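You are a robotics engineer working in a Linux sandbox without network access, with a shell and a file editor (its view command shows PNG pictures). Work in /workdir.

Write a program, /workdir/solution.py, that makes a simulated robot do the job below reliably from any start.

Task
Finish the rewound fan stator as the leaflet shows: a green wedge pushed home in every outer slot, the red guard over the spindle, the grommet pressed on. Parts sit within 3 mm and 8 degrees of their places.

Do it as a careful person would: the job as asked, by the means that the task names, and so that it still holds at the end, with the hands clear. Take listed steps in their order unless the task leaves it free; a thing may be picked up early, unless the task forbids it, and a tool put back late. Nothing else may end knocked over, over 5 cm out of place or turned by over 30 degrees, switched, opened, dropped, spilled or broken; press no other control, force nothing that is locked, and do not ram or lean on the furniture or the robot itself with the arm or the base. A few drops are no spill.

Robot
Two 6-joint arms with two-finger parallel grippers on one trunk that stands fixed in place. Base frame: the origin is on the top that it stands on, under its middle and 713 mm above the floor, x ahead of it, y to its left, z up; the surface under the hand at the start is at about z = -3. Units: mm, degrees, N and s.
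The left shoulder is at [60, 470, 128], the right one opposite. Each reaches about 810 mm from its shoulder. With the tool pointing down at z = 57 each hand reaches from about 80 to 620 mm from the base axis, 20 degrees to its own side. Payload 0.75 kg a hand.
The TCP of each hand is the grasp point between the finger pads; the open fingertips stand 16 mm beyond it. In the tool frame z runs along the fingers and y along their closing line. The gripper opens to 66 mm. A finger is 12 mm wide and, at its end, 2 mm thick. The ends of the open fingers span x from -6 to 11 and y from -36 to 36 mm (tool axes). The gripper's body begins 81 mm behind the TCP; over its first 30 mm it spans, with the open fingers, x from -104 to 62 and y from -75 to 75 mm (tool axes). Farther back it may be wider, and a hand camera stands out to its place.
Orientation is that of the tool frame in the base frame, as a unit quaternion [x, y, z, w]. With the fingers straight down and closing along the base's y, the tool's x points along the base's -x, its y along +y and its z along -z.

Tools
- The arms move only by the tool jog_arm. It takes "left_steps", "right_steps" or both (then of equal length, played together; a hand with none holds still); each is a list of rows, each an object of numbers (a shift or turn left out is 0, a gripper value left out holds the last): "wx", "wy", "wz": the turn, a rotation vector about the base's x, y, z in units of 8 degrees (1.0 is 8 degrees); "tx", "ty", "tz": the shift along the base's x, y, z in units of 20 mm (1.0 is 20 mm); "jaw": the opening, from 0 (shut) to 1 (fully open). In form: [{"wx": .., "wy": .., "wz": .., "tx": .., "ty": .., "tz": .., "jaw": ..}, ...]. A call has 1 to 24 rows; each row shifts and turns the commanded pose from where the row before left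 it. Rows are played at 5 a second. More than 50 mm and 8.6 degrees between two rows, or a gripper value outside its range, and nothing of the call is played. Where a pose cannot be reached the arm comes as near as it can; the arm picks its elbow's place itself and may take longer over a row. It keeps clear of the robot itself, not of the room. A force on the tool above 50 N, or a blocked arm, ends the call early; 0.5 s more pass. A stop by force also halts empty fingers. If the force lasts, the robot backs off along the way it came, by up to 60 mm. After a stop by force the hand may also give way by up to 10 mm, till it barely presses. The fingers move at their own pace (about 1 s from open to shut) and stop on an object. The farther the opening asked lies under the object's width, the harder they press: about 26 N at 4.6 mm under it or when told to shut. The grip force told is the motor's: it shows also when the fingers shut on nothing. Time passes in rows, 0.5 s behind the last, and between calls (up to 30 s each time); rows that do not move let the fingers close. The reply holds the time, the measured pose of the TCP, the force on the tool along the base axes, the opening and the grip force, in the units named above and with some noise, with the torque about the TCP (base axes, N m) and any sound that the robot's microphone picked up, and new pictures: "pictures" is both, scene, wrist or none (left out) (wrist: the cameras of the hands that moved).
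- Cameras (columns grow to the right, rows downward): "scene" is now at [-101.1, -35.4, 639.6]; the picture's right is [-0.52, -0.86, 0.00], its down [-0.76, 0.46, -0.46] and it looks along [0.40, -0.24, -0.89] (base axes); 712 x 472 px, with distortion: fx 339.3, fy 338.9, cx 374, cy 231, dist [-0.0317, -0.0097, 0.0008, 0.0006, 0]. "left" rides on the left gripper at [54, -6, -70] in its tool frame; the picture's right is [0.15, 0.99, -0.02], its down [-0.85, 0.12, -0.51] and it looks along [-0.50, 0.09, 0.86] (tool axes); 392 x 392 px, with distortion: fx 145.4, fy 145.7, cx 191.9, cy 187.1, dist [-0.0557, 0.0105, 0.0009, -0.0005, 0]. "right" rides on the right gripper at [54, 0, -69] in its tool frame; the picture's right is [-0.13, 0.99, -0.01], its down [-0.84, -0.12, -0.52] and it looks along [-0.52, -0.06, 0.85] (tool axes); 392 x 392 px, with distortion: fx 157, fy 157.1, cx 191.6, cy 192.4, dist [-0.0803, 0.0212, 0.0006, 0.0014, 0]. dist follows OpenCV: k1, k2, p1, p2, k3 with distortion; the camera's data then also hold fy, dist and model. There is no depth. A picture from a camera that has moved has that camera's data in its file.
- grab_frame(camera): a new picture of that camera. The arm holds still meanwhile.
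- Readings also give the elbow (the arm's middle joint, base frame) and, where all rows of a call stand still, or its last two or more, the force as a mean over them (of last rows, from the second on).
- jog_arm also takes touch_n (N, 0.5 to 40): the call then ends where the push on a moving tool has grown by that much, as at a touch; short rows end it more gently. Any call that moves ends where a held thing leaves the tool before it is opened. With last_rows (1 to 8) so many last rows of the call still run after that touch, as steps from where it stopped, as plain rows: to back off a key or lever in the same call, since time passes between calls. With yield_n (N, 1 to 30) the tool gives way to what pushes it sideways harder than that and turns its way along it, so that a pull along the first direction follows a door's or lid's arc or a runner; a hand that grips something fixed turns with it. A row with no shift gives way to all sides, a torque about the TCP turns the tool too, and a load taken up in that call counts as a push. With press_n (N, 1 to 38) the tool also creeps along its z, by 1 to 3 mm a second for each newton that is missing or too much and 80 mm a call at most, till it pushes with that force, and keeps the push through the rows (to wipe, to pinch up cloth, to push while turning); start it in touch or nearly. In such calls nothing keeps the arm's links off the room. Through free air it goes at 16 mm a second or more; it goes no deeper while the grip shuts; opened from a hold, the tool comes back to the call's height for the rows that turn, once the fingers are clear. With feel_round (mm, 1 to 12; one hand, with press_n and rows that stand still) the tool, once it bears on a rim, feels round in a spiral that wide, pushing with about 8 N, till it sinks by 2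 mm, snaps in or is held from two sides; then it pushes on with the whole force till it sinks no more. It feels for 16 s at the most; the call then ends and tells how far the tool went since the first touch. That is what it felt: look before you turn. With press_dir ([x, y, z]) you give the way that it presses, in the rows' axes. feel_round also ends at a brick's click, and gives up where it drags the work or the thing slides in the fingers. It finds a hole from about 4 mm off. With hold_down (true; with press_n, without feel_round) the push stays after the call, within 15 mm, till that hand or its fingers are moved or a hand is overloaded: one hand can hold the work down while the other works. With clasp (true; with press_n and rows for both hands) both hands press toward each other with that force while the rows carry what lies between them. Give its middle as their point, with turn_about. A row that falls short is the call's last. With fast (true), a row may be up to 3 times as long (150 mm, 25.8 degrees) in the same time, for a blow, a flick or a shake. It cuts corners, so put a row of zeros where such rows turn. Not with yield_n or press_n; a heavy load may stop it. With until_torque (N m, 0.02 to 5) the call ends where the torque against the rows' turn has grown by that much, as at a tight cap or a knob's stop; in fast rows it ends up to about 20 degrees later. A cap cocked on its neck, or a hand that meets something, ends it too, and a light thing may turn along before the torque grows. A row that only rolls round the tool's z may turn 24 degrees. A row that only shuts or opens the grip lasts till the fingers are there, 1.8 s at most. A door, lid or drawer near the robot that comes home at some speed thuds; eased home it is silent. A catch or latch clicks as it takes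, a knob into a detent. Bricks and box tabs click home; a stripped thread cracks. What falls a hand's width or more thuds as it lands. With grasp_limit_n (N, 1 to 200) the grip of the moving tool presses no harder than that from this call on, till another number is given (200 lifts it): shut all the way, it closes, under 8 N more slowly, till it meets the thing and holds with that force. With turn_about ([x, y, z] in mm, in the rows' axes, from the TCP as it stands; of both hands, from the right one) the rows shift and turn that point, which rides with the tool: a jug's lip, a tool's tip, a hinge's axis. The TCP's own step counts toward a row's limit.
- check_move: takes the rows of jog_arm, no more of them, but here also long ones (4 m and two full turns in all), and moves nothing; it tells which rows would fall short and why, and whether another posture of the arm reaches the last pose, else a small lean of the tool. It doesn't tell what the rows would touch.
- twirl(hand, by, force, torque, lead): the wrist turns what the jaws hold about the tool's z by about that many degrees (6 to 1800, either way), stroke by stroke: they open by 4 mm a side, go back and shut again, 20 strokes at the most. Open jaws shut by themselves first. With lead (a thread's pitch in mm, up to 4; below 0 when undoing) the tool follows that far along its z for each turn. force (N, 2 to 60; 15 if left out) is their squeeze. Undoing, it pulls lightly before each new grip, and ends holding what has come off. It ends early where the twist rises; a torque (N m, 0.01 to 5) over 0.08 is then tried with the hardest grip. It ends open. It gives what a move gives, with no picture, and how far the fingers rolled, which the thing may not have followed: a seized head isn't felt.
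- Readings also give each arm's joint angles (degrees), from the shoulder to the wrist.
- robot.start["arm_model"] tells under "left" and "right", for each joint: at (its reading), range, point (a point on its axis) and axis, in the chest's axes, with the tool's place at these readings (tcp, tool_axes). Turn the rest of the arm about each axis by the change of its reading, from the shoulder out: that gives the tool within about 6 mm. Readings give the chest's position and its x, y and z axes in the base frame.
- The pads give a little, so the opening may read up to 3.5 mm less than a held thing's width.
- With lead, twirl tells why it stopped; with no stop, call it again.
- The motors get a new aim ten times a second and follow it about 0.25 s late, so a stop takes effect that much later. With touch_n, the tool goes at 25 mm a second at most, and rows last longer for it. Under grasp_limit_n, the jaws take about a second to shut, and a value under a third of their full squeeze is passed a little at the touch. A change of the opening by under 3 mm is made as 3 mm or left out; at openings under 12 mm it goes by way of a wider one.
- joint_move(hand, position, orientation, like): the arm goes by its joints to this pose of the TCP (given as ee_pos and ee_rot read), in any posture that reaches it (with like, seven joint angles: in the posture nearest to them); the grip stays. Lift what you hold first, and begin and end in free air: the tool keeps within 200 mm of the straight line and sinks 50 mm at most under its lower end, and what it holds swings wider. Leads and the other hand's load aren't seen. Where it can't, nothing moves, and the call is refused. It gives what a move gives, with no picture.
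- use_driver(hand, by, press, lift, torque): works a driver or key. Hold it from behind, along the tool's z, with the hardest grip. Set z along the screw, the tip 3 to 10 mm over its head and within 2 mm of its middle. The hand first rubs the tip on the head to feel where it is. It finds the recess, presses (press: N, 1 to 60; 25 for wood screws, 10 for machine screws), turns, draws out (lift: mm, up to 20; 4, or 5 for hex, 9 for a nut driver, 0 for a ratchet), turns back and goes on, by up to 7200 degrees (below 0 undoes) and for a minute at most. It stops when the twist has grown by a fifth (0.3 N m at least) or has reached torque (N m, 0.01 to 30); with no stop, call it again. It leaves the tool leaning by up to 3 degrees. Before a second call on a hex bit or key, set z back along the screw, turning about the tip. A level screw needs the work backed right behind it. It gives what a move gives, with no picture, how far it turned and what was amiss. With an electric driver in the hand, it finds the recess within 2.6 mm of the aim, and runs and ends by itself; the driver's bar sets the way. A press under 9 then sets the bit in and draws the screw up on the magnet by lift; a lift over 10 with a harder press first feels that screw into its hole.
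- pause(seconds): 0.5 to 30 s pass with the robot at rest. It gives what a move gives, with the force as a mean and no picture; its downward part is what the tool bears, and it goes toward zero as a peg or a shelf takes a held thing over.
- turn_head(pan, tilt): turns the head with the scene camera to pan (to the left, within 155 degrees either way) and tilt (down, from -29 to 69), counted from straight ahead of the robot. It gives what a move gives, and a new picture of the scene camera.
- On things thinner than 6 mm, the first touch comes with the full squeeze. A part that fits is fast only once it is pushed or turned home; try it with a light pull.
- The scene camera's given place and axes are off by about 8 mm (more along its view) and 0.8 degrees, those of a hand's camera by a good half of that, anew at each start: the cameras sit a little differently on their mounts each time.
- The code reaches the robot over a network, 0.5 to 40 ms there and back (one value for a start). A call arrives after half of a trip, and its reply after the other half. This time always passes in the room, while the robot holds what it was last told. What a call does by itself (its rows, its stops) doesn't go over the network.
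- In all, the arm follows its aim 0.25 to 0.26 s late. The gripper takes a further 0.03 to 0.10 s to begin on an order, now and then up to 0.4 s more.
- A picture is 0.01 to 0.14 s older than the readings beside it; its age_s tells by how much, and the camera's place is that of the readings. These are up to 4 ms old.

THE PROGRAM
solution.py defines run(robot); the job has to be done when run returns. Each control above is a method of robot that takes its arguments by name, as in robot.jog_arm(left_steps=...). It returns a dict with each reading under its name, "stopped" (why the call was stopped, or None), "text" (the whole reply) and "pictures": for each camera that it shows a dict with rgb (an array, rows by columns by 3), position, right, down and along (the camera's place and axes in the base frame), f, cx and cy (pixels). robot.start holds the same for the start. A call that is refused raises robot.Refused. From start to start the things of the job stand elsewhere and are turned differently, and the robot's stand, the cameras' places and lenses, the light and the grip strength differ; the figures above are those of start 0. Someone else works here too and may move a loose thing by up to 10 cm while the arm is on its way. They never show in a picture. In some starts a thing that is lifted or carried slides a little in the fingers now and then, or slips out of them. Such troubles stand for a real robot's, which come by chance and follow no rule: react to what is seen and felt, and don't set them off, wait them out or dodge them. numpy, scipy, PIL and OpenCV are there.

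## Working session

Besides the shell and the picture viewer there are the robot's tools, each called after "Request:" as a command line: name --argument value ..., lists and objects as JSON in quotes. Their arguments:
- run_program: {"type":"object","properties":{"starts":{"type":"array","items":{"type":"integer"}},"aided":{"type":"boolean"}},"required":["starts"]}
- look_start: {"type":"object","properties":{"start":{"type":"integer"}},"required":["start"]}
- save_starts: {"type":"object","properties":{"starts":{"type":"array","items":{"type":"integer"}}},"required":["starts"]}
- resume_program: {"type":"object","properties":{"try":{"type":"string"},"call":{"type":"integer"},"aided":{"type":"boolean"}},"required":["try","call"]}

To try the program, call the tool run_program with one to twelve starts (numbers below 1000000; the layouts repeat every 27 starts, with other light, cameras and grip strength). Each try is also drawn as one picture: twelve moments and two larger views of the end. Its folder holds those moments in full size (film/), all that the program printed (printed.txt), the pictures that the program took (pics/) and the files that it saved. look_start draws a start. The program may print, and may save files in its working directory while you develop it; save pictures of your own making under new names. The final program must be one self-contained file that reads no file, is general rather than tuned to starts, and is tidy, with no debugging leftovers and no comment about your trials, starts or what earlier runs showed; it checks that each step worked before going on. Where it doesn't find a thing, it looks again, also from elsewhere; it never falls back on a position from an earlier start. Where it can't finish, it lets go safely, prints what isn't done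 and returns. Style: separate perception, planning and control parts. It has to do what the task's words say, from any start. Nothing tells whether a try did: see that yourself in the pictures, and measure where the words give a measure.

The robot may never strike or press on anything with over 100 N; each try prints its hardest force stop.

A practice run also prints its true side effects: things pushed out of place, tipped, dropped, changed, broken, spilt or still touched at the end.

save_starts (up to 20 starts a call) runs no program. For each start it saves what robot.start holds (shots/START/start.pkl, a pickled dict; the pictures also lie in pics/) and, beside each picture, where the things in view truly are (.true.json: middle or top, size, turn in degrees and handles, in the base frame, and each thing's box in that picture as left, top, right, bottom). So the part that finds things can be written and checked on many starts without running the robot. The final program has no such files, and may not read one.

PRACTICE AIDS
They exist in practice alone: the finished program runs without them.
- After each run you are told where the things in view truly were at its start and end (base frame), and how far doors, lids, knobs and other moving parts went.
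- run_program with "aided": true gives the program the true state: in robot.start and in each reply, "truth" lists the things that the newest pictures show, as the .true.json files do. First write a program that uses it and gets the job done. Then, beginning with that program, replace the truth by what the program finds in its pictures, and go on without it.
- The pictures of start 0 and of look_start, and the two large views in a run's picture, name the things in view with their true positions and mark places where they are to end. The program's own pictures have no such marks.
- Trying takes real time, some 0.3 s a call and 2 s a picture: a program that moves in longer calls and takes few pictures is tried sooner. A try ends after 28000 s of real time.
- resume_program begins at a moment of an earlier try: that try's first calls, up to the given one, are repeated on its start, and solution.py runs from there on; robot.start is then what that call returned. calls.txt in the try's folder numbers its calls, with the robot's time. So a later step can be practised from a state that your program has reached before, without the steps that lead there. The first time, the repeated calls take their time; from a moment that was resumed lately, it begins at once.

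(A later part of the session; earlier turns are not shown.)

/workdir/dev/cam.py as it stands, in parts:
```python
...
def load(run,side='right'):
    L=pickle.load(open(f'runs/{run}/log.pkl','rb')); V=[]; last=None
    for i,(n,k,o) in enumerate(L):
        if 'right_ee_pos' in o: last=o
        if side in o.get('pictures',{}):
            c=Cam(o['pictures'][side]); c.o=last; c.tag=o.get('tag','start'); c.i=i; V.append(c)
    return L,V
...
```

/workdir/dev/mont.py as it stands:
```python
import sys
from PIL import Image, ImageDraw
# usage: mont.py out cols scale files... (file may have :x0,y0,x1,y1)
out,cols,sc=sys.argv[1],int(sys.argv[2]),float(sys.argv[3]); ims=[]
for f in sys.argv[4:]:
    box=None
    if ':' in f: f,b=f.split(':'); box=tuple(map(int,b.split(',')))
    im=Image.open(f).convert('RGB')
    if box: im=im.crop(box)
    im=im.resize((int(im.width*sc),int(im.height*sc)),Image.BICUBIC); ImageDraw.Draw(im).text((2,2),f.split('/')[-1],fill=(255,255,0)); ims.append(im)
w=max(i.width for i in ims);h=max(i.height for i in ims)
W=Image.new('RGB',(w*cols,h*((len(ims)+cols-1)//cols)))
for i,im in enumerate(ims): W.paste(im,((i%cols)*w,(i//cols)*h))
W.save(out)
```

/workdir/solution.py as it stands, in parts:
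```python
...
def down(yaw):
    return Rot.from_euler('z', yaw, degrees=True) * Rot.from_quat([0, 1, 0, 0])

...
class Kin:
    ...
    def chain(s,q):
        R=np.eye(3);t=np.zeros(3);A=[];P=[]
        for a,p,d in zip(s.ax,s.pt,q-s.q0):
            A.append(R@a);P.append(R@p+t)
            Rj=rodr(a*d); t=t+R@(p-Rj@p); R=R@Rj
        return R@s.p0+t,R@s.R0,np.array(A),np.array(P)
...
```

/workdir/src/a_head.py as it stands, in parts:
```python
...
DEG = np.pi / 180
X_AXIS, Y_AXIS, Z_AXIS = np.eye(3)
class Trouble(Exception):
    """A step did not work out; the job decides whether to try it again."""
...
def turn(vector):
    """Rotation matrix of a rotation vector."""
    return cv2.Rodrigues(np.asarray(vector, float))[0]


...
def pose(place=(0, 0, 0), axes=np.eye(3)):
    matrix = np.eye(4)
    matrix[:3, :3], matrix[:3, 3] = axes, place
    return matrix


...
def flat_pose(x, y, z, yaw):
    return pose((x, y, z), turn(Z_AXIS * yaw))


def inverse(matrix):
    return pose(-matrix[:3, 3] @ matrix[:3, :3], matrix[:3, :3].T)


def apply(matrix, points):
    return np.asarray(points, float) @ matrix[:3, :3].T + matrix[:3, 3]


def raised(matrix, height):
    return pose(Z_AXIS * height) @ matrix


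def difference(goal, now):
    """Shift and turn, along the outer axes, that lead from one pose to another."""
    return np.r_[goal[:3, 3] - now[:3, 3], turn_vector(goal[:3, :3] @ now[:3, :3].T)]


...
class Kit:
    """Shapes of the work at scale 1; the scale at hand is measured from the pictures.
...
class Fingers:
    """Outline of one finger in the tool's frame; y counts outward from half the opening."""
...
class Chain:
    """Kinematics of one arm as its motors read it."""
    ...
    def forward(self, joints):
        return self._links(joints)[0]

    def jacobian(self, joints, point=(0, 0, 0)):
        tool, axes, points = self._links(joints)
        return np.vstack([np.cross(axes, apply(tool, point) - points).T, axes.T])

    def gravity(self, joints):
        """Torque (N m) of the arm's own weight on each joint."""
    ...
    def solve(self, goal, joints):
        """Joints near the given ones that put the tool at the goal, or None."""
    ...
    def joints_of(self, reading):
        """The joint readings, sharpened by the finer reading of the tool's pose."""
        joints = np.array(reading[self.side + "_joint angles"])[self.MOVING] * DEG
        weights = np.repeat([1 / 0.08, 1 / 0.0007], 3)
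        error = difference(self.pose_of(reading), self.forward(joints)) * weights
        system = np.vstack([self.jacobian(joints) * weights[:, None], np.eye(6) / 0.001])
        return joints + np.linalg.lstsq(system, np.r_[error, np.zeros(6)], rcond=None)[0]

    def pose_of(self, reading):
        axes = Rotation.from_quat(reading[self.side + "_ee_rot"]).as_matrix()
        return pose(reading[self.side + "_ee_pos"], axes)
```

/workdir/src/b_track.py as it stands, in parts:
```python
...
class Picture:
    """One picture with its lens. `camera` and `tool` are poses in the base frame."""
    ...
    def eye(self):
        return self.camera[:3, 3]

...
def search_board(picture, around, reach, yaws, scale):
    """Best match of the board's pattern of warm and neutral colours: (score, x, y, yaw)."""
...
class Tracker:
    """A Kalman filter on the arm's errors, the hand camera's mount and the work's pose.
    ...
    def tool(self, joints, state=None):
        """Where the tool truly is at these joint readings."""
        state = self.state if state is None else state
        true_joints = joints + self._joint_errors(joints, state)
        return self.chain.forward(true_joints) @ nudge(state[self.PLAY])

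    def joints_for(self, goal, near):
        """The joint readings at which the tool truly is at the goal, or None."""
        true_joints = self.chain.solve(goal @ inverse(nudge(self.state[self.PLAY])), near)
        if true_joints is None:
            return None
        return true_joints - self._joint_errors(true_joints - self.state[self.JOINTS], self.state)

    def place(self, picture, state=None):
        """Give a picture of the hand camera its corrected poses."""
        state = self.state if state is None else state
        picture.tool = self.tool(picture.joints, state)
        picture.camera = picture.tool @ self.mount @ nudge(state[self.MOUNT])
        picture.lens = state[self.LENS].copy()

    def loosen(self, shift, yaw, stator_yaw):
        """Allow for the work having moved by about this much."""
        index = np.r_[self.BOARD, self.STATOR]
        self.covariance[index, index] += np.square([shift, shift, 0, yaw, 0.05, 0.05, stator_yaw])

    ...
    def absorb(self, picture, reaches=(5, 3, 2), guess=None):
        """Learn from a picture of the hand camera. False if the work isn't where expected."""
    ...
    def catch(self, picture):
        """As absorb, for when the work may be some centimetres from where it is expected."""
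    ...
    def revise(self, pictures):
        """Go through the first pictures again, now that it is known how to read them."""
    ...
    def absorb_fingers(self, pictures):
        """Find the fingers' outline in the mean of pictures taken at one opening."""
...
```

```bash
cd /workdir; rm -f dev/006_start*.pkl; ls runs/004_start0/pics | head -50; ls runs/007_start1/pics; python dev/mont.py dev/m.png 3 1.3 runs/007_start1/pics/$(ls runs/007_start1/pics | grep right.png | sed -n 2p) runs/007_start1/pics/$(ls runs/007_start1/pics | grep right.png | sed -n 3p) runs/007_start1/pics/$(ls runs/007_start1/pics | grep right.png | sed -n 4p) runs/007_start1/pics/$(ls runs/007_start1/pics | grep right.png | sed -n 5p) runs/007_start1/pics/$(ls runs/007_start1/pics | grep right.png | sed -n 6p) runs/007_start1/pics/$(ls runs/007_start1/pics | grep right.png | sed -n 9p); cat shots/1/pics/*scene.true.json | head -c 2500
```

```text
000_left.json
000_left.png
000_right.json
000_right.png
000_scene.json
000_scene.png
001_right.json
001_right.png
001_scene.json
001_scene.png
002_right.json
002_right.png
003_right.json
003_right.png
006_right.json
006_right.png
007_right.json
007_right.png
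009_right.json
009_right.png
013_right.json
013_right.png
014_right.json
014_right.png
014_scene.json
014_scene.png
017_right.json
017_right.png
017_scene.json
017_scene.png
019_right.json
019_right.png
020_right.json
020_right.png
023_right.json
023_right.png
026_right.json
026_right.png
027_right.json
027_right.png
030_right.json
030_right.png
000_left.json
000_left.png
000_right.json
000_right.png
000_scene.json
000_scene.png
002_right.json
002_right.png
003_right.json
003_right.png
005_right.json
005_right.png
006_right.json
006_right.png
007_right.json
007_right.png
009_right.json
009_right.png
011_right.json
011_right.png
014_right.json
014_right.png
016_right.json
016_right.png
017_right.json
017_right.png
020_right.json
020_right.png
021_right.json
021_right.png
023_right.json
023_right.png
{"time_s": 0.0, "things": [{"name": "red guard disc", "centre": [152.0, 83.0, 11.0], "size": [52.0, 52.0, 16.0], "yaw": 162.0, "tilt": 0, "foot_top_z": [3.0, 19.0], "box": [262, 230, 289, 256]}, {"name": "black rubber grommet", "centre": [229.0, -363.0, 10.0], "size": [22.0, 22.0, 14.0], "yaw": 61.0, "tilt": 0, "foot_top_z": [3.0, 17.0], "box": [472, 153, 484, 166]}, {"name": "green slot wedge", "centre": [194.0, -227.0, 19.0], "size": [2.0, 6.0, 32.0], "yaw": -130.0, "tilt": 0, "foot_top_z": [3.0, 35.0]}, {"name": "green slot wedge", "centre": [182.0, -262.0, 19.0], "size": [2.0, 6.0, 32.0], "yaw": -85.0, "tilt": 0, "foot_top_z": [3.0, 35.0], "box": [439, 181, 444, 189]}, {"name": "green slot wedge", "centre": [185.0, -294.0, 19.0], "size": [2.0, 6.0, 32.0], "yaw": 95.0, "tilt": 0, "foot_top_z": [3.0, 35.0], "box": [454, 176, 458, 185]}, {"name": "green slot wedge", "centre": [234.0, -222.0, 19.0], "size": [2.0, 6.0, 32.0], "yaw": 111.0, "tilt": 0, "foot_top_z": [3.0, 35.0],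 "box": [412, 164, 416, 173]}, {"name": "green slot wedge", "centre": [203.0, -265.0, 19.0], "size": [2.0, 6.0, 32.0], "yaw": 89.0, "tilt": 0, "foot_top_z": [3.0, 35.0], "box": [436, 172, 441, 182]}, {"name": "green slot wedge", "centre": [248.0, -279.0, 19.0], "size": [2.0, 6.0, 32.0], "yaw": 85.0, "tilt": 0, "foot_top_z": [3.0, 35.0], "box": [435, 153, 440, 162]}, {"name": "stator leaflet", "centre": [395.0, -106.0, 126.0], "size": [411.0, 188.0, 260.0], "yaw": -85.0, "tilt": 0, "foot_top_z": [-4.0, 256.0], "box": [197, -14, 444, 186]}, {"name": "rewound fan stator", "centre": [192.0, -128.0, 56.0], "size": [122.0, 122.0, 90.0], "yaw": -85.0, "tilt": 0, "foot_top_z": [11.0, 101.0], "box": [344, 162, 408, 223]}, {"name": "wedging board", "centre": [192.0, -128.0, 14.0], "size": [519.0, 139.0, 38.0], "yaw": -85.0, "tilt": 0, "foot_top_z": [-5.0, 33.0], "box": [243, 139, 506, 274]}, {"name": "ball bearing", "centre": [646.0, 208.0, 59.0], "size": [34.0, 34.0, 11.0], "yaw": -85.0, "tilt": 21, "foot_top_z": [47.0, 71.0], "box": [173, 41, 188, 57]}, {"name": "part wound stator", "centre": [646.0, 206.0, 54.0], "size": [128.0, 128.0, 119.0], "yaw": -85.0, "tilt": 21, "foot_top_z": [-27.0, 135.0], "box": [158, 28, 213, 86]}]}
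```

View /workdir/dev/m.png

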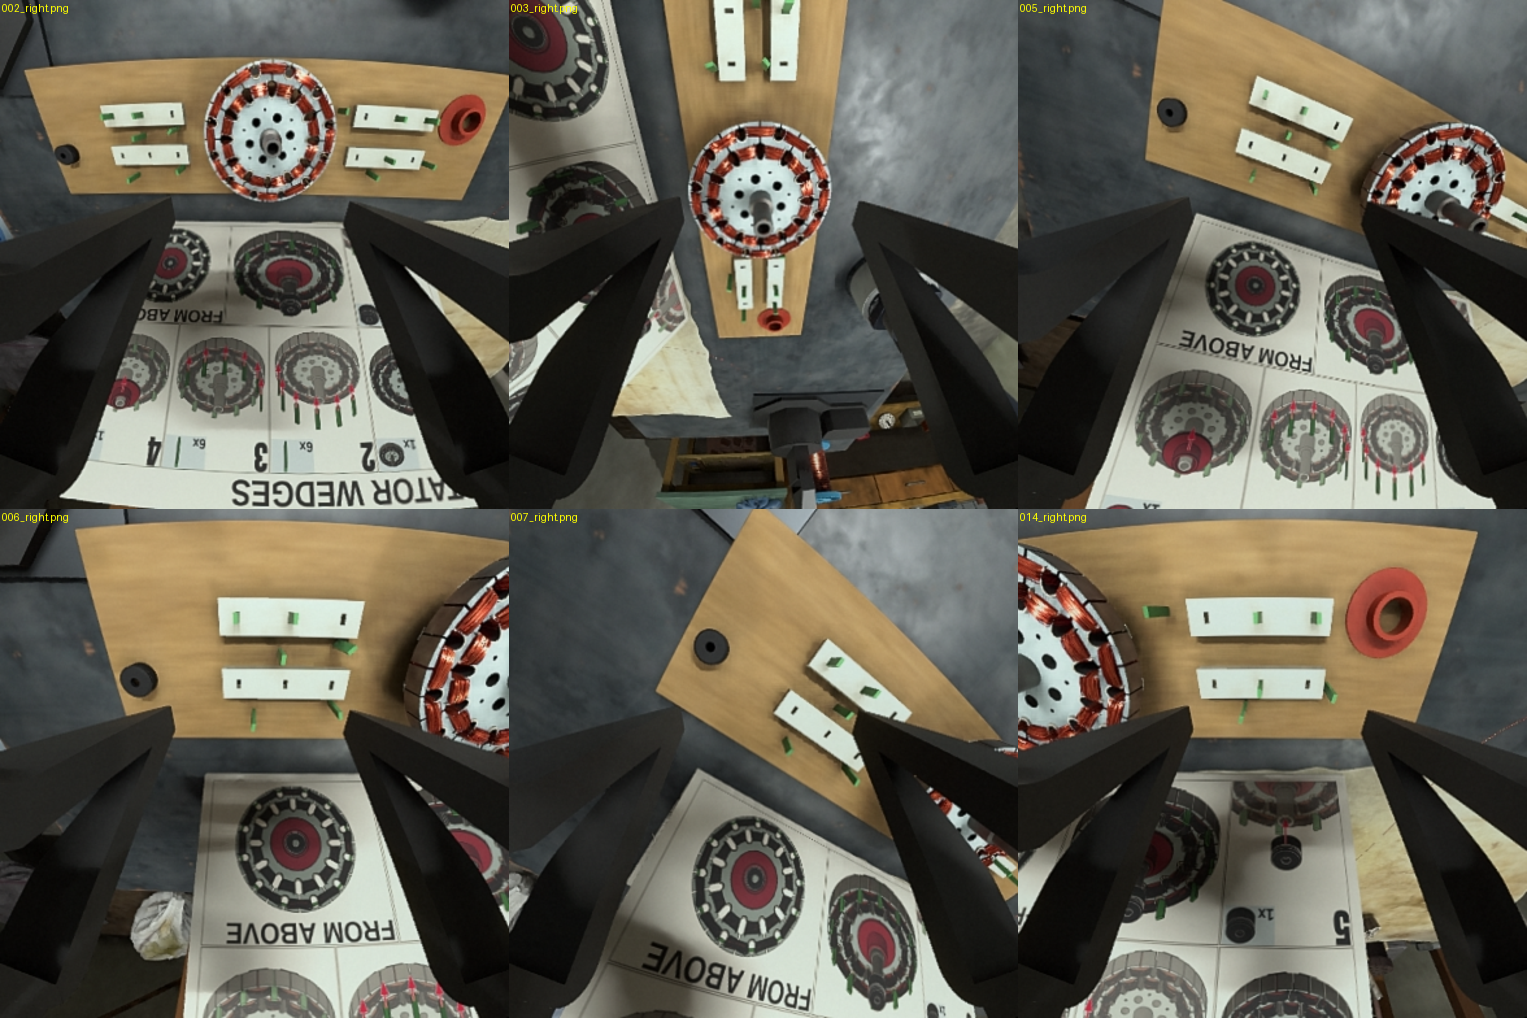

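View /workdir/start0/pics/000_scene.png

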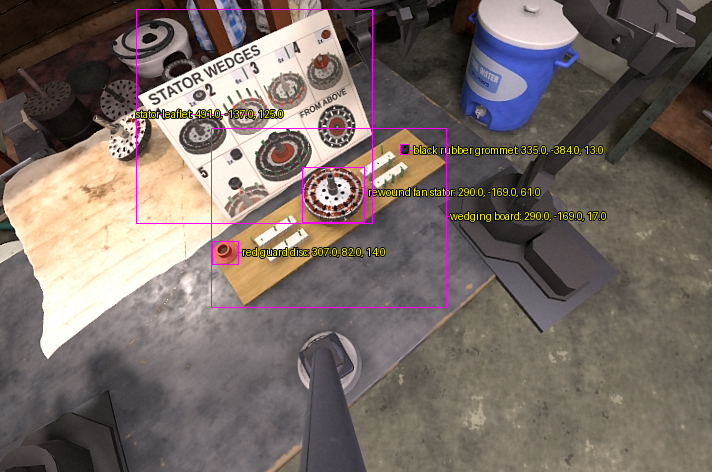

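```bash
cd /workdir; python dev/mont.py dev/m.png 3 1.3 runs/004_start0/pics/0{06,07,09,13,14,17,19,23,30}_right.png
```

```text
(no output)
```

View /workdir/dev/m.png

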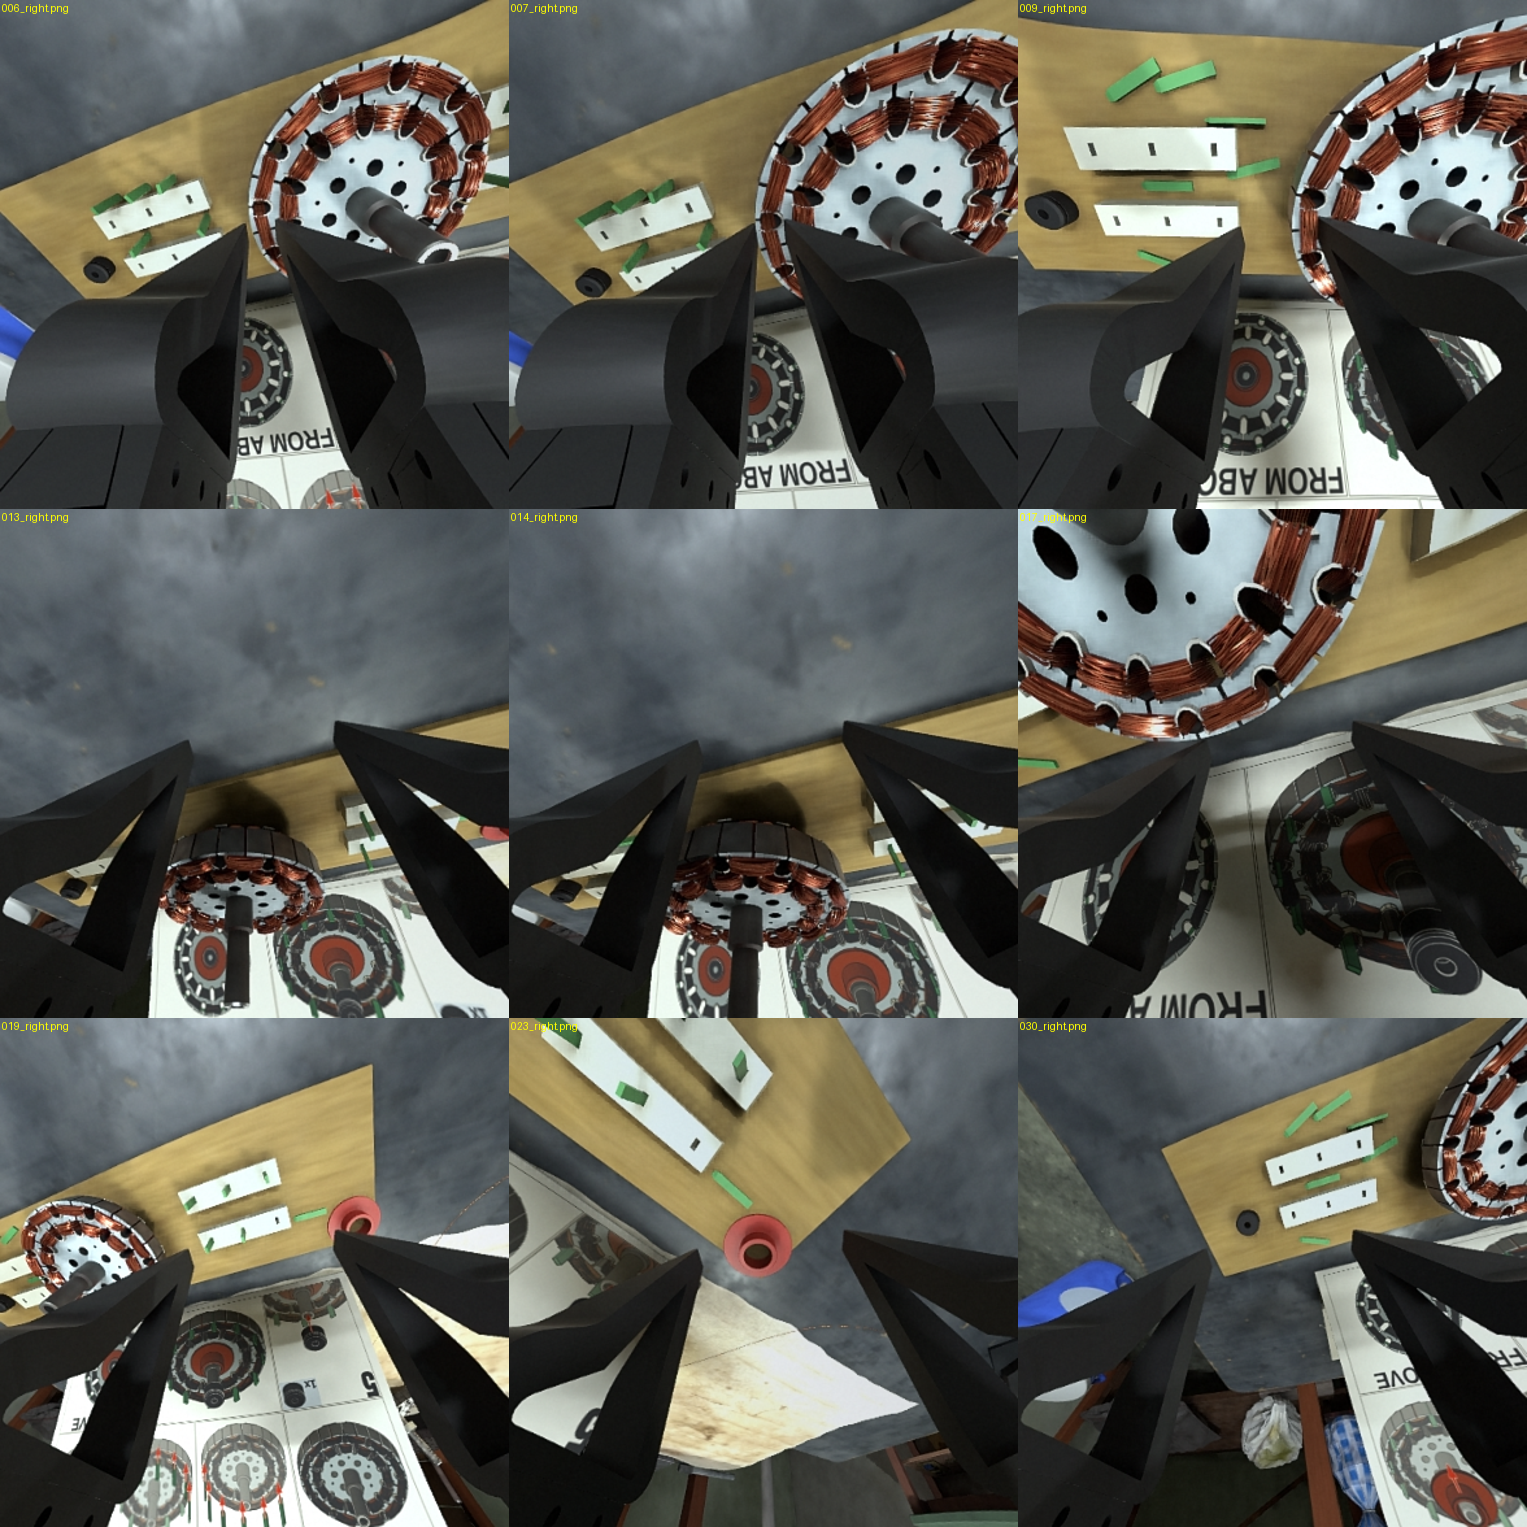

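```bash
cd /workdir; cat > dev/a9.py <<'E'
import pickle
exec(open('src/a_head.py').read()+open('src/b_track.py').read())
np.set_printoptions(precision=3,suppress=True,linewidth=200)
L=pickle.load(open('runs/008_start0/log.pkl','rb')); ch=Chain(L[0][2],'right')
print(L[3][2].keys()); print(L[3][2]['text'])
Q=np.array([ch.joints_of(o) for n,k,o in L if 'right_ee_pos' in o])/DEG
for j in range(6):
    per=np.linspace(0.03,0.2,3000); s=np.abs(np.exp(2j*np.pi*Q[:,j][None]/per[:,None]).mean(1)); print(j,per[s.argmax()],s.max(), np.abs(np.exp(2j*np.pi*Q[:,j]/(360/4096)).mean()))
for tag in ['t0.1_0','sh','jaw']:
  print(tag)
  for n,k,o in L:
    if o.get('tag')==tag:
        q=ch.joints_of(o); c=ch.solve(pose(o['cmd'][0],Rotation.from_quat(o['cmd'][1]).as_matrix()),q); print(q/DEG,(c-q)/DEG,o['right_opening'])
E
python dev/a9.py
```

```text
dict_keys(['stopped', 'text', 'time_s', 'left_ee_pos', 'left_ee_rot', 'left_wrist_force', 'left_mean force', 'left_ft_torque', 'left_opening', 'left_grip_force', 'left_joint angles', 'left_elbow', 'right_ee_pos', 'right_ee_rot', 'right_wrist_force', 'right_mean force', 'right_ft_torque', 'right_opening', 'right_grip_force', 'right_joint angles', 'right_elbow', "right joints allow a turn about the tool's z of", 'chest position', 'chest axes', 'head pan, tilt', 'truth', 'pictures', 'tag', 'cmd'])
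time_s: 6.0
left_ee_pos: [396.5, 470.0, 291.9]
left_ee_rot: [0.003, 1.0, 0.002, -0.005]
left_wrist_force: [2.5, 0.0, 2.5]
left_mean force: [2.31, -0.63, 3.2]
left_ft_torque: [0.02, 0.27, 0.05]
left_opening: 66.1
left_grip_force: 0.0
left_joint angles: [0.1, -2.8, 0.0, 81.1, -0.2, 102.4, -0.3]
left_elbow: [105.1, 469.9, 430.9]
right_ee_pos: [149.6, -120.3, 80.5]
right_ee_rot: [-0.342, 0.94, -0.001, 0.0]
right_wrist_force: [-0.2, 2.6, 4.7]
right_mean force: [0.19, 1.46, 4.58]
right_ft_torque: [-0.3, 0.02, -0.01]
right_opening: 66.1
right_grip_force: 0.0
right_joint angles: [75.6, 6.9, 0.0, 110.5, 0.1, 62.7, 35.6]
right_elbow: [83.9, -377.9, 419.0]
right joints allow a turn about the tool's z of: [140.0, -210.0]
chest position: [-0.0, -0.0, 128.1]
chest axes: [[1.0, 0.0, 0.0], [0.0, 1.0, 0.0], [0.0, 0.0, 1.0]]
head pan, tilt: [-31.1, 62.4]
0 0.1739246415471824 0.5579081205976175 0.3179677990332038
1 0.18837945981993998 0.4400892261188403 0.10865050260803626
2 0.13543514504834947 0.4354679575786222 0.24482667836332914
3 0.2 0.641316822704369 0.38157591954016695
4 0.15289429809936644 0.4022730738040397 0.1527287346688176
5 0.13339446482160722 0.5549833214541576 0.11718732398228916
t0.1_0
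[ 75.623   6.993 110.533   0.044  63.351  35.579] [-0.08  -0.494 -0.549 -0.018  0.203 -0.096] 66.1
[ 75.623   6.993 110.533   0.044  63.351  35.579] [-0.095 -0.49  -0.555 -0.018  0.204 -0.112] 66.1
[ 75.623   6.993 110.533   0.044  63.351  35.579] [-0.11  -0.486 -0.56  -0.018  0.206 -0.127] 66.1
[ 75.623   6.993 110.533   0.044  63.351  35.579] [-0.126 -0.482 -0.566 -0.018  0.207 -0.142] 66.1
[ 75.623   6.993 110.533   0.044  63.351  35.579] [-0.141 -0.477 -0.572 -0.018  0.209 -0.157] 66.1
[ 75.623   6.993 110.533   0.044  63.351  35.579] [-0.156 -0.473 -0.578 -0.018  0.21  -0.173] 66.1
[ 75.503   6.956 110.584   0.056  63.362  35.428] [-0.051 -0.432 -0.634 -0.031  0.201 -0.038] 66.1
[ 75.512   6.943 110.602   0.06   63.365  35.433] [-0.076 -0.415 -0.657 -0.034  0.199 -0.058] 66.1
[ 75.512   6.932 110.597   0.06   63.376  35.433] [-0.091 -0.399 -0.658 -0.034  0.189 -0.073] 66.1
[ 75.414   6.937 110.589   0.06   63.375  35.335] [-0.009 -0.401 -0.656 -0.035  0.193  0.01 ] 66.1
[ 75.414   6.937 110.589   0.06   63.375  35.335] [-0.024 -0.397 -0.662 -0.035  0.194 -0.006] 66.1
[ 75.414   6.937 110.589   0.06   63.375  35.335] [-0.04  -0.392 -0.668 -0.035  0.195 -0.021] 66.1
[ 75.414   6.937 110.589   0.06   63.375  35.335] [-0.055 -0.388 -0.673 -0.035  0.197 -0.036] 66.1
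[ 75.414   6.937 110.589   0.06   63.375  35.335] [-0.07  -0.384 -0.679 -0.035  0.198 -0.052] 66.1
[ 75.414   6.937 110.589   0.06   63.375  35.335] [-0.086 -0.379 -0.685 -0.035  0.2   -0.067] 66.1
[ 75.385   6.93  110.451   0.089  63.399  35.306] [-0.071 -0.368 -0.553 -0.064  0.177 -0.053] 66.1
sh
[ 77.244  11.462 112.559   0.056  56.86   37.054] [ 0.328 -0.639 -0.043 -0.027 -0.014  0.453] 66.1
[ 77.453  11.468 112.617  -0.022  56.757  37.42 ] [ 0.12  -0.494 -0.1    0.05   0.089  0.087] 66.1
[ 77.453  11.468 112.617  -0.022  56.757  37.42 ] [ 0.12  -0.344 -0.1    0.05   0.089  0.087] 66.1
[ 77.49   11.47  112.729  -0.022  56.651  37.445] [ 0.082 -0.196 -0.212  0.051  0.194  0.061] 66.1
[ 77.483  11.606 112.741  -0.042  56.714  37.448] [ 0.09  -0.183 -0.224  0.07   0.132  0.059] 66.1
[ 77.483  11.656 112.738  -0.042  56.693  37.448] [ 0.09  -0.082 -0.221  0.07   0.153  0.059] 66.1
[ 77.468  11.877 112.733   0.032  56.728  37.41 ] [ 0.104 -0.153 -0.217 -0.004  0.117  0.097] 66.1
[ 77.478  11.89  112.718  -0.001  56.783  37.429] [ 0.094 -0.016 -0.202  0.029  0.063  0.078] 66.1
[ 77.473  12.138 112.724  -0.019  56.777  37.433] [ 0.099 -0.114 -0.207  0.048  0.068  0.074] 66.1
[ 77.492  12.306 112.756   0.01   56.765  37.434] [ 0.081 -0.132 -0.239  0.018  0.081  0.073] 66.1
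[ 77.444  12.653 112.714  -0.015  56.814  37.385] [ 0.128 -0.33  -0.198  0.043  0.032  0.122] 66.1
[ 77.455  12.705 112.693  -0.048  56.858  37.405] [ 0.118 -0.231 -0.177  0.077 -0.012  0.102] 66.1
[ 77.453  12.81  112.721   0.01   56.82   37.381] [ 0.12  -0.186 -0.205  0.018  0.026  0.126] 66.1
[ 77.487  13.14  112.745  -0.029  56.857  37.42 ] [ 0.086 -0.367 -0.228  0.058 -0.011  0.087] 66.1
[ 77.526  13.156 112.742  -0.012  56.845  37.44 ] [ 0.046 -0.232 -0.226  0.041  0.     0.067] 66.1
[ 77.516  13.248 112.707   0.005  56.901  37.426] [ 0.057 -0.174 -0.191  0.024 -0.055  0.081] 66.1
jaw
[ 77.52   13.23  112.731  -0.112  56.868  37.507] [ 0.052 -0.156 -0.215  0.14  -0.022  0.   ] 32.9
[ 77.68   13.229 112.672  -0.195  56.951  37.711] [-0.108 -0.155 -0.155  0.224 -0.106 -0.204] 13.0
[ 77.673  13.186 112.729  -0.256  56.866  37.729] [-0.101 -0.112 -0.212  0.284 -0.021 -0.222] 5.9
[ 77.7    13.19  112.722  -0.08   56.804  37.575] [-0.128 -0.117 -0.205  0.109  0.041 -0.068] 0.0
[ 77.727  13.562 112.698  -0.078  57.098  37.593] [-0.155 -0.489 -0.182  0.107 -0.253 -0.086] 5.9
[ 77.718  13.544 112.72    0.014  57.045  37.519] [-0.146 -0.471 -0.203  0.014 -0.199 -0.012] 10.1
[ 77.718  13.544 112.72    0.014  57.045  37.519] [-0.146 -0.471 -0.203  0.014 -0.199 -0.012] 4.0
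[ 77.718  13.542 112.723   0.049  57.045  37.506] [-0.146 -0.469 -0.206 -0.021 -0.199  0.001] 7.9
```

```bash
cd /workdir; cat > src/e_control.py <<'E'
# ======================================================================================
# Control
# ======================================================================================

class Stopped(Trouble):
    """The robot itself ended a move early."""


class Arm:
    """One arm, steered joint by joint so that sag and friction can be allowed for."""
    STIFFNESS = np.array([43.0, 265.0, 227.0, 78.0, 37.0, 10.4]) * 1e3
    MOST_ROWS, ROW_SHIFT, ROW_TURN = 24, 20.0, 8 * DEG

    def __init__(self, robot, side):
        self.robot, self.side, self.chain = robot, side, Chain(robot.start, side)
        self.learned = np.zeros((2, 6))
        self._note(robot.start)
        self.command = self.joints

    def _note(self, reading):
        self.reading, self.joints = reading, self.chain.joints_of(reading)
        self.opening = reading[self.side + "_opening"]

    def swing_to(self, goal):
        """Go to a pose by the robot's own joint move, which also pins down the command."""
        self._note(self.robot.joint_move(
            hand=self.side, position=goal[:3, 3].tolist(),
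            orientation=Rotation.from_matrix(goal[:3, :3]).as_quat().tolist()))
        solved = self.chain.solve(goal, self.joints)
        self.command = self.joints if solved is None or self.reading["stopped"] else solved

    def lead(self, joints, ways):
        """How far the command must lead joints that go up (1), down (-1) or stay (0)."""
        load = self.chain.gravity(joints)[1]
        middle = np.array([0, -0.3 - 0.165 * load, -0.2, 0, 0, 0]) * DEG
        half = np.array([0.1, 0.42 + 0.095 * load, 0.36, 0.08, 0.18, 0.1]) * DEG
        low, high = middle - half + self.learned[0], middle + half + self.learned[1]
        return (high + low) / 2 + ways * np.maximum(high - low, 0) / 2

    def send(self, commands, opening=None, rests=2, **options):
        """Play joint commands, one a row, and let the arm come to rest."""
        rows, last = [], self.chain.forward(self.command)
        for goal in map(self.chain.forward, commands):
            step = difference(goal, last) / np.repeat([self.ROW_SHIFT, self.ROW_TURN], 3)
            parts = 1 + int(max(np.linalg.norm(step[:3]) / 2.4, np.linalg.norm(step[3:]) / 1.05))
            rows += [dict(zip(("tx", "ty", "tz", "wx", "wy", "wz"), (step / parts).tolist()))] * parts
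            last = goal
        rows += [{"tx": 0.0}] * rests
        if opening is not None:
            rows[0] = dict(rows[0], jaw=float(np.clip(opening / Fingers.FULL_OPENING, 0, 1)))
        while rows:
            batch, rows = rows[:self.MOST_ROWS], rows[self.MOST_ROWS:]
            self._note(self.robot.jog_arm(**{self.side + "_steps": batch}, **({} if rows else options)))
            if self.reading["stopped"]:
                self.command = self.joints
                raise Stopped(self.reading["stopped"])
        if len(commands):
            self.command = commands[-1]

    def follow(self, path, learn=0.5, **options):
        """Move along joint readings through free air, and learn from the miss at the end."""
        commands, ways, last = [], np.zeros(6), self.joints
        for joints in path:
            ways = np.where(np.abs(joints - last) > 1e-4, np.sign(joints - last), 0)
            commands.append(joints + self.lead(joints, ways))
            last = joints
        self.send(commands, **options)
        miss = learn * np.clip(last - self.joints, -0.4 * DEG, 0.4 * DEG)
        self.learned = np.clip(self.learned + miss * [ways < 0, ways > 0], -0.7 * DEG, 0.7 * DEG)

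    def relax(self, **options):
        """Take the tension out of the joints, where they stand."""
        self.send([self.joints + self.lead(self.joints, 0)], **options)


class Hand:
    """The working arm together with the tracker: it moves by true poses."""
    SCATTER = np.array([0.05, 0.09, 0.09, 0.04, 0.05, 0.05]) * DEG
    SUBSETS = np.array(list(itertools.product((0, 1), repeat=6)))

    def __init__(self, arm, tracker):
        self.arm, self.tracker, self.chain = arm, tracker, arm.chain

    @property
    def pose(self):
        return self.tracker.tool(self.arm.joints)

    def picture(self):
        if self.arm.side not in self.arm.reading["pictures"]:
            self.arm.send([], rests=1, pictures="wrist")
        picture = Picture(self.arm.reading["pictures"][self.arm.side], self.chain, self.arm.reading)
        self.tracker.place(picture)
        return picture

    def travel(self, goals, stride=30.0, **options):
        """Go through the goals on straight lines, easing into the last."""
        path = joint_path(self.tracker, self.arm.joints, goals, stride)
        if path is None:
            raise Trouble("the way is out of the arm's reach")
        self.arm.follow(path, **options)

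    def miss(self, goal, point):
        """Shift of a point of the tool, and turn, that are still needed to be at the goal."""
        return difference(goal @ pose(point), self.pose @ pose(point))

    def step_to(self, goal, point, learn=0.5, **options):
        """One fine move, made by as few joints as will do, since each adds its scatter."""
        weights = 1 / np.r_[0.15, 0.15, 0.5, [0.8 * DEG] * 3]
        slopes = self.chain.jacobian(self.arm.joints, point) * weights[:, None]
        wanted, choices = self.miss(goal, point) * weights, []
        scatter = ((slopes * self.SCATTER) ** 2).sum(0)
        for used in self.SUBSETS:
            step = np.linalg.lstsq(slopes * used, wanted, rcond=None)[0] * used
            choices.append((((wanted - slopes @ step) ** 2).sum() + 0.5 * scatter @ used, step))
        step = min(choices, key=lambda choice: choice[0])[1]
        self.arm.follow([self.arm.joints + step * part for part in (0.5, 1.0)], learn, **options)

    def settle(self, goal, point, within=0.35, tries=8):
        """Bring a point of the tool closely over its place at the goal."""
        for _ in range(tries):
            miss = self.miss(goal, point)
            if np.hypot(*miss[:2]) < within and abs(miss[2]) < 0.6 + within:
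                return True
            self.step_to(goal, point, rests=1)
        return False

    def press(self, goal, point, force, **options):
        """Head for the goal below, leaning on the point with this much force (N) to spare."""
        joints = self.tracker.joints_for(goal, self.arm.joints)
        if joints is None:
            raise Trouble("the push is out of the arm's reach")
        slopes = self.chain.jacobian(joints, point)
        sinking = np.linalg.solve(slopes, -np.eye(6)[2])
        ways = np.clip(sinking / (0.02 * DEG), -1, 1)
        command = joints + self.arm.lead(joints, ways) - force * slopes[2] / Arm.STIFFNESS
        self.arm.send(np.linspace(self.arm.command, command, 4)[1:], **options)
E
cat > src/d_plan.py <<'E'
# ======================================================================================
# Planning
# ======================================================================================

def pointing_down(yaw):
    """Axes of a tool whose fingers point straight down."""
    return turn(Z_AXIS * yaw) @ np.diag([-1.0, 1.0, -1.0])


def joint_path(tracker, joints, goals, stride):
    """Joint readings along straight lines through the goals, slowing at the end, or None."""
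    path, last = [], tracker.tool(joints)
    for number, goal in enumerate(goals, 1):
        way = difference(goal, last)
        count = 1 + int(max(np.linalg.norm(way[:3]) / stride, np.linalg.norm(way[3:]) / (7.5 * DEG)))
        parts = np.arange(1, count + 1.0)
        if number == len(goals):
            parts = np.r_[parts[:-1], count - 0.4, count - 0.1, count]
        for part in parts / count:
            joints = tracker.joints_for(
                pose(last[:3, 3] + part * way[:3], turn(part * way[3:]) @ last[:3, :3]), joints)
            if joints is None:
                return None
            path.append(joints)
        last = goal
    return path
E
cat > dev/logtail.py <<'E'


import pickle as _pickle
class _Log:
    def __init__(s, robot):
        s.r = robot; s.items = [('start', {}, robot.start)]; s.tag = ''
        s.Refused = robot.Refused; s.start = robot.start; s.notes = []
    def __getattr__(s, n):
        f = getattr(s.r, n)
        def g(**k):
            import sys
            out = f(**k); fr = sys._getframe(1); names = []
            while fr is not None and fr.f_code.co_name != 'run':
                names.append(fr.f_code.co_name); fr = fr.f_back
            out['tag'] = s.tag; out['stack'] = names[::-1]
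            out['state'] = _TR[0].state.copy() if _TR else None
            s.items.append((n, k, out))
            return out
        return g
_TR = []; _LOG = []
_init = Tracker.__init__
def _tinit(self, *a, **k):
    _init(self, *a, **k); _TR[:] = [self]
Tracker.__init__ = _tinit
def note(kind, **k):
    _LOG[0].notes.append((len(_LOG[0].items) - 1, kind, k))
_run = run
def run(robot):
    np.set_printoptions(precision=2, suppress=True, linewidth=200)
    r = _Log(robot); _LOG[:] = [r]
    try:
        _run(r)
    finally:
        _pickle.dump(r.items, open('log.pkl', 'wb')); _pickle.dump(r.notes, open('notes.pkl', 'wb'))
E
cat > dev/exp1.py <<'E'

SURVEY = [(0,10,215,0,0),(30,0,175,90,0),(140,20,170,20,0),(150,15,105,0,0),(185,30,110,35,10),(150,-10,115,-25,-10),(140,0,175,0,None),(-120,20,175,120,0),(-150,15,175,0,None),(-150,15,105,0,0),(-175,30,115,45,-10),(-150,35,115,-25,10),(-150,0,175,0,None),(0,50,175,0,0)]
def begin(robot):
    m = search_board(Picture(robot.start['pictures']['scene']), (280,-100,5), 300, np.arange(-135,-44,2.5)*DEG, 1.06)
    arm = Arm(robot, 'right')
    first = Picture(robot.start['pictures']['right'], arm.chain, robot.start)
    tr = Tracker(arm.chain, first, (m[1], m[2], 5, m[3]))
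    arm.swing_to(arm.chain.pose_of(robot.start))
    hand = Hand(arm, tr); P = []
    robot.tag = 'survey'; goals = []
    for x, y, z, yaw, tilt in SURVEY:
        goals.append(tr.board @ pose((x, y, z), pointing_down((90 + yaw) * DEG) @ turn(Y_AXIS * (tilt or 0) * DEG)))
        if tilt is not None:
            hand.travel(goals, pictures='wrist'); goals = []
            P.append(hand.picture()); tr.catch(P[-1])
    Q = tr.revise(P); print('survey', len(Q), tr.absorb_fingers(P), tr.scale)
    return hand, tr, P

def run(robot):
    hand, tr, P = begin(robot); arm = hand.arm; s = tr.scale
    out = open('out.txt', 'w')
    def say(*a): print(*a, file=out, flush=True)
    def look():
        p = hand.picture(); tr.loosen(0.1, 0.03*DEG, 0.1*DEG); ok = tr.absorb(p); say('look', len(robot.items)-1, ok, p.quality, tr.state[20:23], tr.state[[23,27]]/DEG); return p
    def at(frame, place, yaw, point):
        return frame @ pose(place, pointing_down(yaw)) @ pose(-np.asarray(point))
    L = Kit.WEDGE_LENGTH * s
    w = np.array([162 * s, -20 * s, L - 7])
    robot.tag = 'pick'
    g = lambda h: raised(at(tr.board, w, 90 * DEG, Fingers.TIP), h)
    hand.travel([g(135), g(25)], opening=12, pictures='wrist'); look()
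    hand.travel([g(11)]); say(hand.miss(g(11), Fingers.TIP)[:3]); say(hand.settle(g(10), Fingers.TIP)); look()
    for h in (7, 4, 2, 0):
        hand.step_to(g(h), Fingers.TIP); say(h, hand.miss(g(h), Fingers.TIP)[:3])
    hand.settle(g(0), Fingers.TIP); arm.relax(); say('relaxed', hand.miss(g(0), Fingers.TIP)[:3]); look()
    arm.send([], opening=0, rests=3); say('shut', arm.opening, arm.reading['right_grip_force'], hand.miss(g(0), Fingers.TIP)[:3]); look()
    nose = apply(inverse(hand.pose) @ tr.board, [w[0], w[1], 0]); say('nose', nose); nose[1] = 0
    robot.tag = 'lift'
    hand.travel([g(16)], stride=2); say(hand.miss(g(16), Fingers.TIP)[:3], arm.opening)
    hand.travel([g(75)], pictures='wrist'); look()
    a = Kit.SLOT_ANGLES[0]
    def slot(r, t, h):
        return at(tr.stator @ flat_pose(0, 0, 0, a), (r * s, t, Kit.CORE_TOP * s + h), 90 * DEG, nose)
    robot.tag = 'hover'
    hand.travel([slot(55.8, 0, 28), slot(55.8, 0, 10)], pictures='wrist'); look()
    def where():
        p = apply(inverse(tr.stator @ flat_pose(0, 0, 0, a)) @ hand.pose, nose); return np.array([p[0] / s, p[1], p[2] - Kit.CORE_TOP * s])
    for r, t in [(58.5, 0), (57.5, 0), (57, 0), (56.5, 0), (56, 0), (55.5, 0), (55, 0), (54.5, 0), (54, 0), (53, 0), (52, 0), (50, 0), (55.8, 1), (55.8, 2), (55.8, 3), (55.8, -1), (55.8, -2), (55.8, -3), (55.8,8)]:
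        robot.tag = f'probe{r},{t}'
        hand.travel([slot(r, t, 9)]); hand.settle(slot(r, t, 8), nose)
        tr_ = []; keep = arm.learned.copy()
        for h in np.arange(6.5, -7, -1.5):
            hand.step_to(slot(r, t, h), nose, learn=0.2, rests=1); tr_.append(where())
            if tr_[-1][2] - h > 2.5: break
        arm.learned = keep
        say('probe', r, t, h, np.array(tr_).T, arm.opening)
        if tr_[-1][2] < -2: look()
        hand.travel([raised(hand.pose, 13 - tr_[-1][2])], stride=3)
    look()
    robot.tag = 'insert'
    r, t = 55.8, 0
    hand.travel([slot(r, t, 9)]); hand.settle(slot(r, t, 8), nose)
    for h in np.arange(6.5, -4, -1.5):
        hand.step_to(slot(r, t, h), nose, learn=0.2, rests=1)
    F = 0
    for i in range(40):
        z = where()[2]
        hand.press(slot(r, t, z - 1.5), nose, F)
        say('press', F, where(), arm.reading['right_mean force'], arm.opening, arm.reading['text'].split('head pan')[1][20:])
        if z - where()[2] < 0.7: F += 1.5
        if F > 16: break
    arm.relax(); look()
    arm.send([], opening=7, rests=3); say(where())
    hand.travel([raised(hand.pose, 25)], stride=4, pictures='wrist'); look()
    hand.travel([raised(hand.pose, 70)], pictures='both'); look()
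    say([t for t in arm.reading['truth'] if 'wedge' in t['name'] or 'rewound' in t['name']])
    robot.tag = 'stiff'
    b = lambda h: at(tr.board, (60, -130, -8 * s + h), 90 * DEG, Fingers.TIP)
    hand.travel([b(160), b(10)], opening=0)
    for h in list(range(8, -22, -2)):
        j = tr.joints_for(b(h), arm.joints); arm.follow([j], 0, rests=3); note('cmd', c=arm.command, q=arm.joints)
        say(h, hand.miss(b(0), Fingers.TIP)[:3], arm.reading['right_mean force'])
    hand.travel([b(20)]); hand.travel([b(3)])
    for F in range(0, 30, 3):
        hand.press(b(-1), Fingers.TIP, F, rests=3); note('cmd', c=arm.command, q=arm.joints)
        say(F, hand.miss(b(0), Fingers.TIP)[:3], arm.reading['right_mean force'])
    hand.travel([b(50)])
E
cat src/a_head.py src/b_track.py src/d_plan.py src/e_control.py dev/exp1.py dev/logtail.py > solution.py
```

```text
(no output)
```

Request:
run_program --starts '[1]' --aided true

```text
start 1: the program crashed; ended at 519 s after 385 calls; force stops 1, the hardest at 54 N; side effects: none; picture: runs/009_start1/film.png
truly, at the start (base frame, mm): red guard disc middle [152.0, 83.0, 11.0], turned 162.0 degrees; black rubber grommet middle [229.0, -363.0, 10.0], turned 61.0 degrees; green slot wedge middle [194.0, -227.0, 19.0], turned -130.0 degrees; green slot wedge middle [182.0, -262.0, 19.0], turned -85.0 degrees; green slot wedge middle [185.0, -294.0, 19.0], turned 95.0 degrees; green slot wedge middle [234.0, -222.0, 19.0], turned 111.0 degrees; green slot wedge middle [203.0, -265.0, 19.0], turned 89.0 degrees; green slot wedge middle [248.0, -279.0, 19.0], turned 85.0 degrees; stator leaflet middle [395.0, -106.0, 126.0], turned -85.0 degrees; rewound fan stator middle [192.0, -128.0, 56.0],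 turned -85.0 degrees; wedging board middle [192.0, -128.0, 14.0], turned -85.0 degrees; ball bearing middle [646.0, 208.0, 59.0], turned -85.0 degrees; part wound stator middle [646.0, 206.0, 54.0], turned -85.0 degrees
truly, at the end (base frame, mm): red guard disc middle [152.0, 83.0, 11.0], turned 162.0 degrees; black rubber grommet middle [229.0, -363.0, 10.0], turned 61.0 degrees; green slot wedge middle [212.0, -181.0, 46.0], turned 111.0 degrees; green slot wedge middle [203.0, -265.0, 19.0], turned 89.0 degrees; green slot wedge middle [248.0, -279.0, 19.0], turned 85.0 degrees; wedging board middle [191.0, -128.0, 14.0], turned -85.0 degrees; rewound fan stator middle [192.0, -128.0, 56.0], turned -84.0 degrees; stator leaflet middle [395.0, -106.0, 126.0], turned -85.0 degrees; ball bearing middle [646.0, 208.0, 59.0], turned -85.0 degrees; part wound stator middle [646.0, 206.0, 54.0], turned -85.0 degrees
survey 11 True 1.0184615504572299
Traceback (most recent call last):
  File "solution.py", line 846, in run
    _run(r)
    ~~~~^^^
  File "solution.py", line 808, in run
    j = tr.joints_for(b(h), arm.joints); arm.follow([j], 0, rests=3); note('cmd', c=arm.command, q=arm.joints)
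                                         ~~~~~~~~~~^^^^^^^^^^^^^^^^^
  File "solution.py", line 658, in follow
    self.send(commands, **options)
    ~~~~~~~~~^^^^^^^^^^^^^^^^^^^^^
  File "solution.py", line 647, in send
    raise Stopped(self.reading["stopped"])
<run_path>.Stopped: stopped in row 3 (right hand): the force on the tool passed its limit at 54 N (the readings are from after the stop); the commanded pose is now the measured one
```

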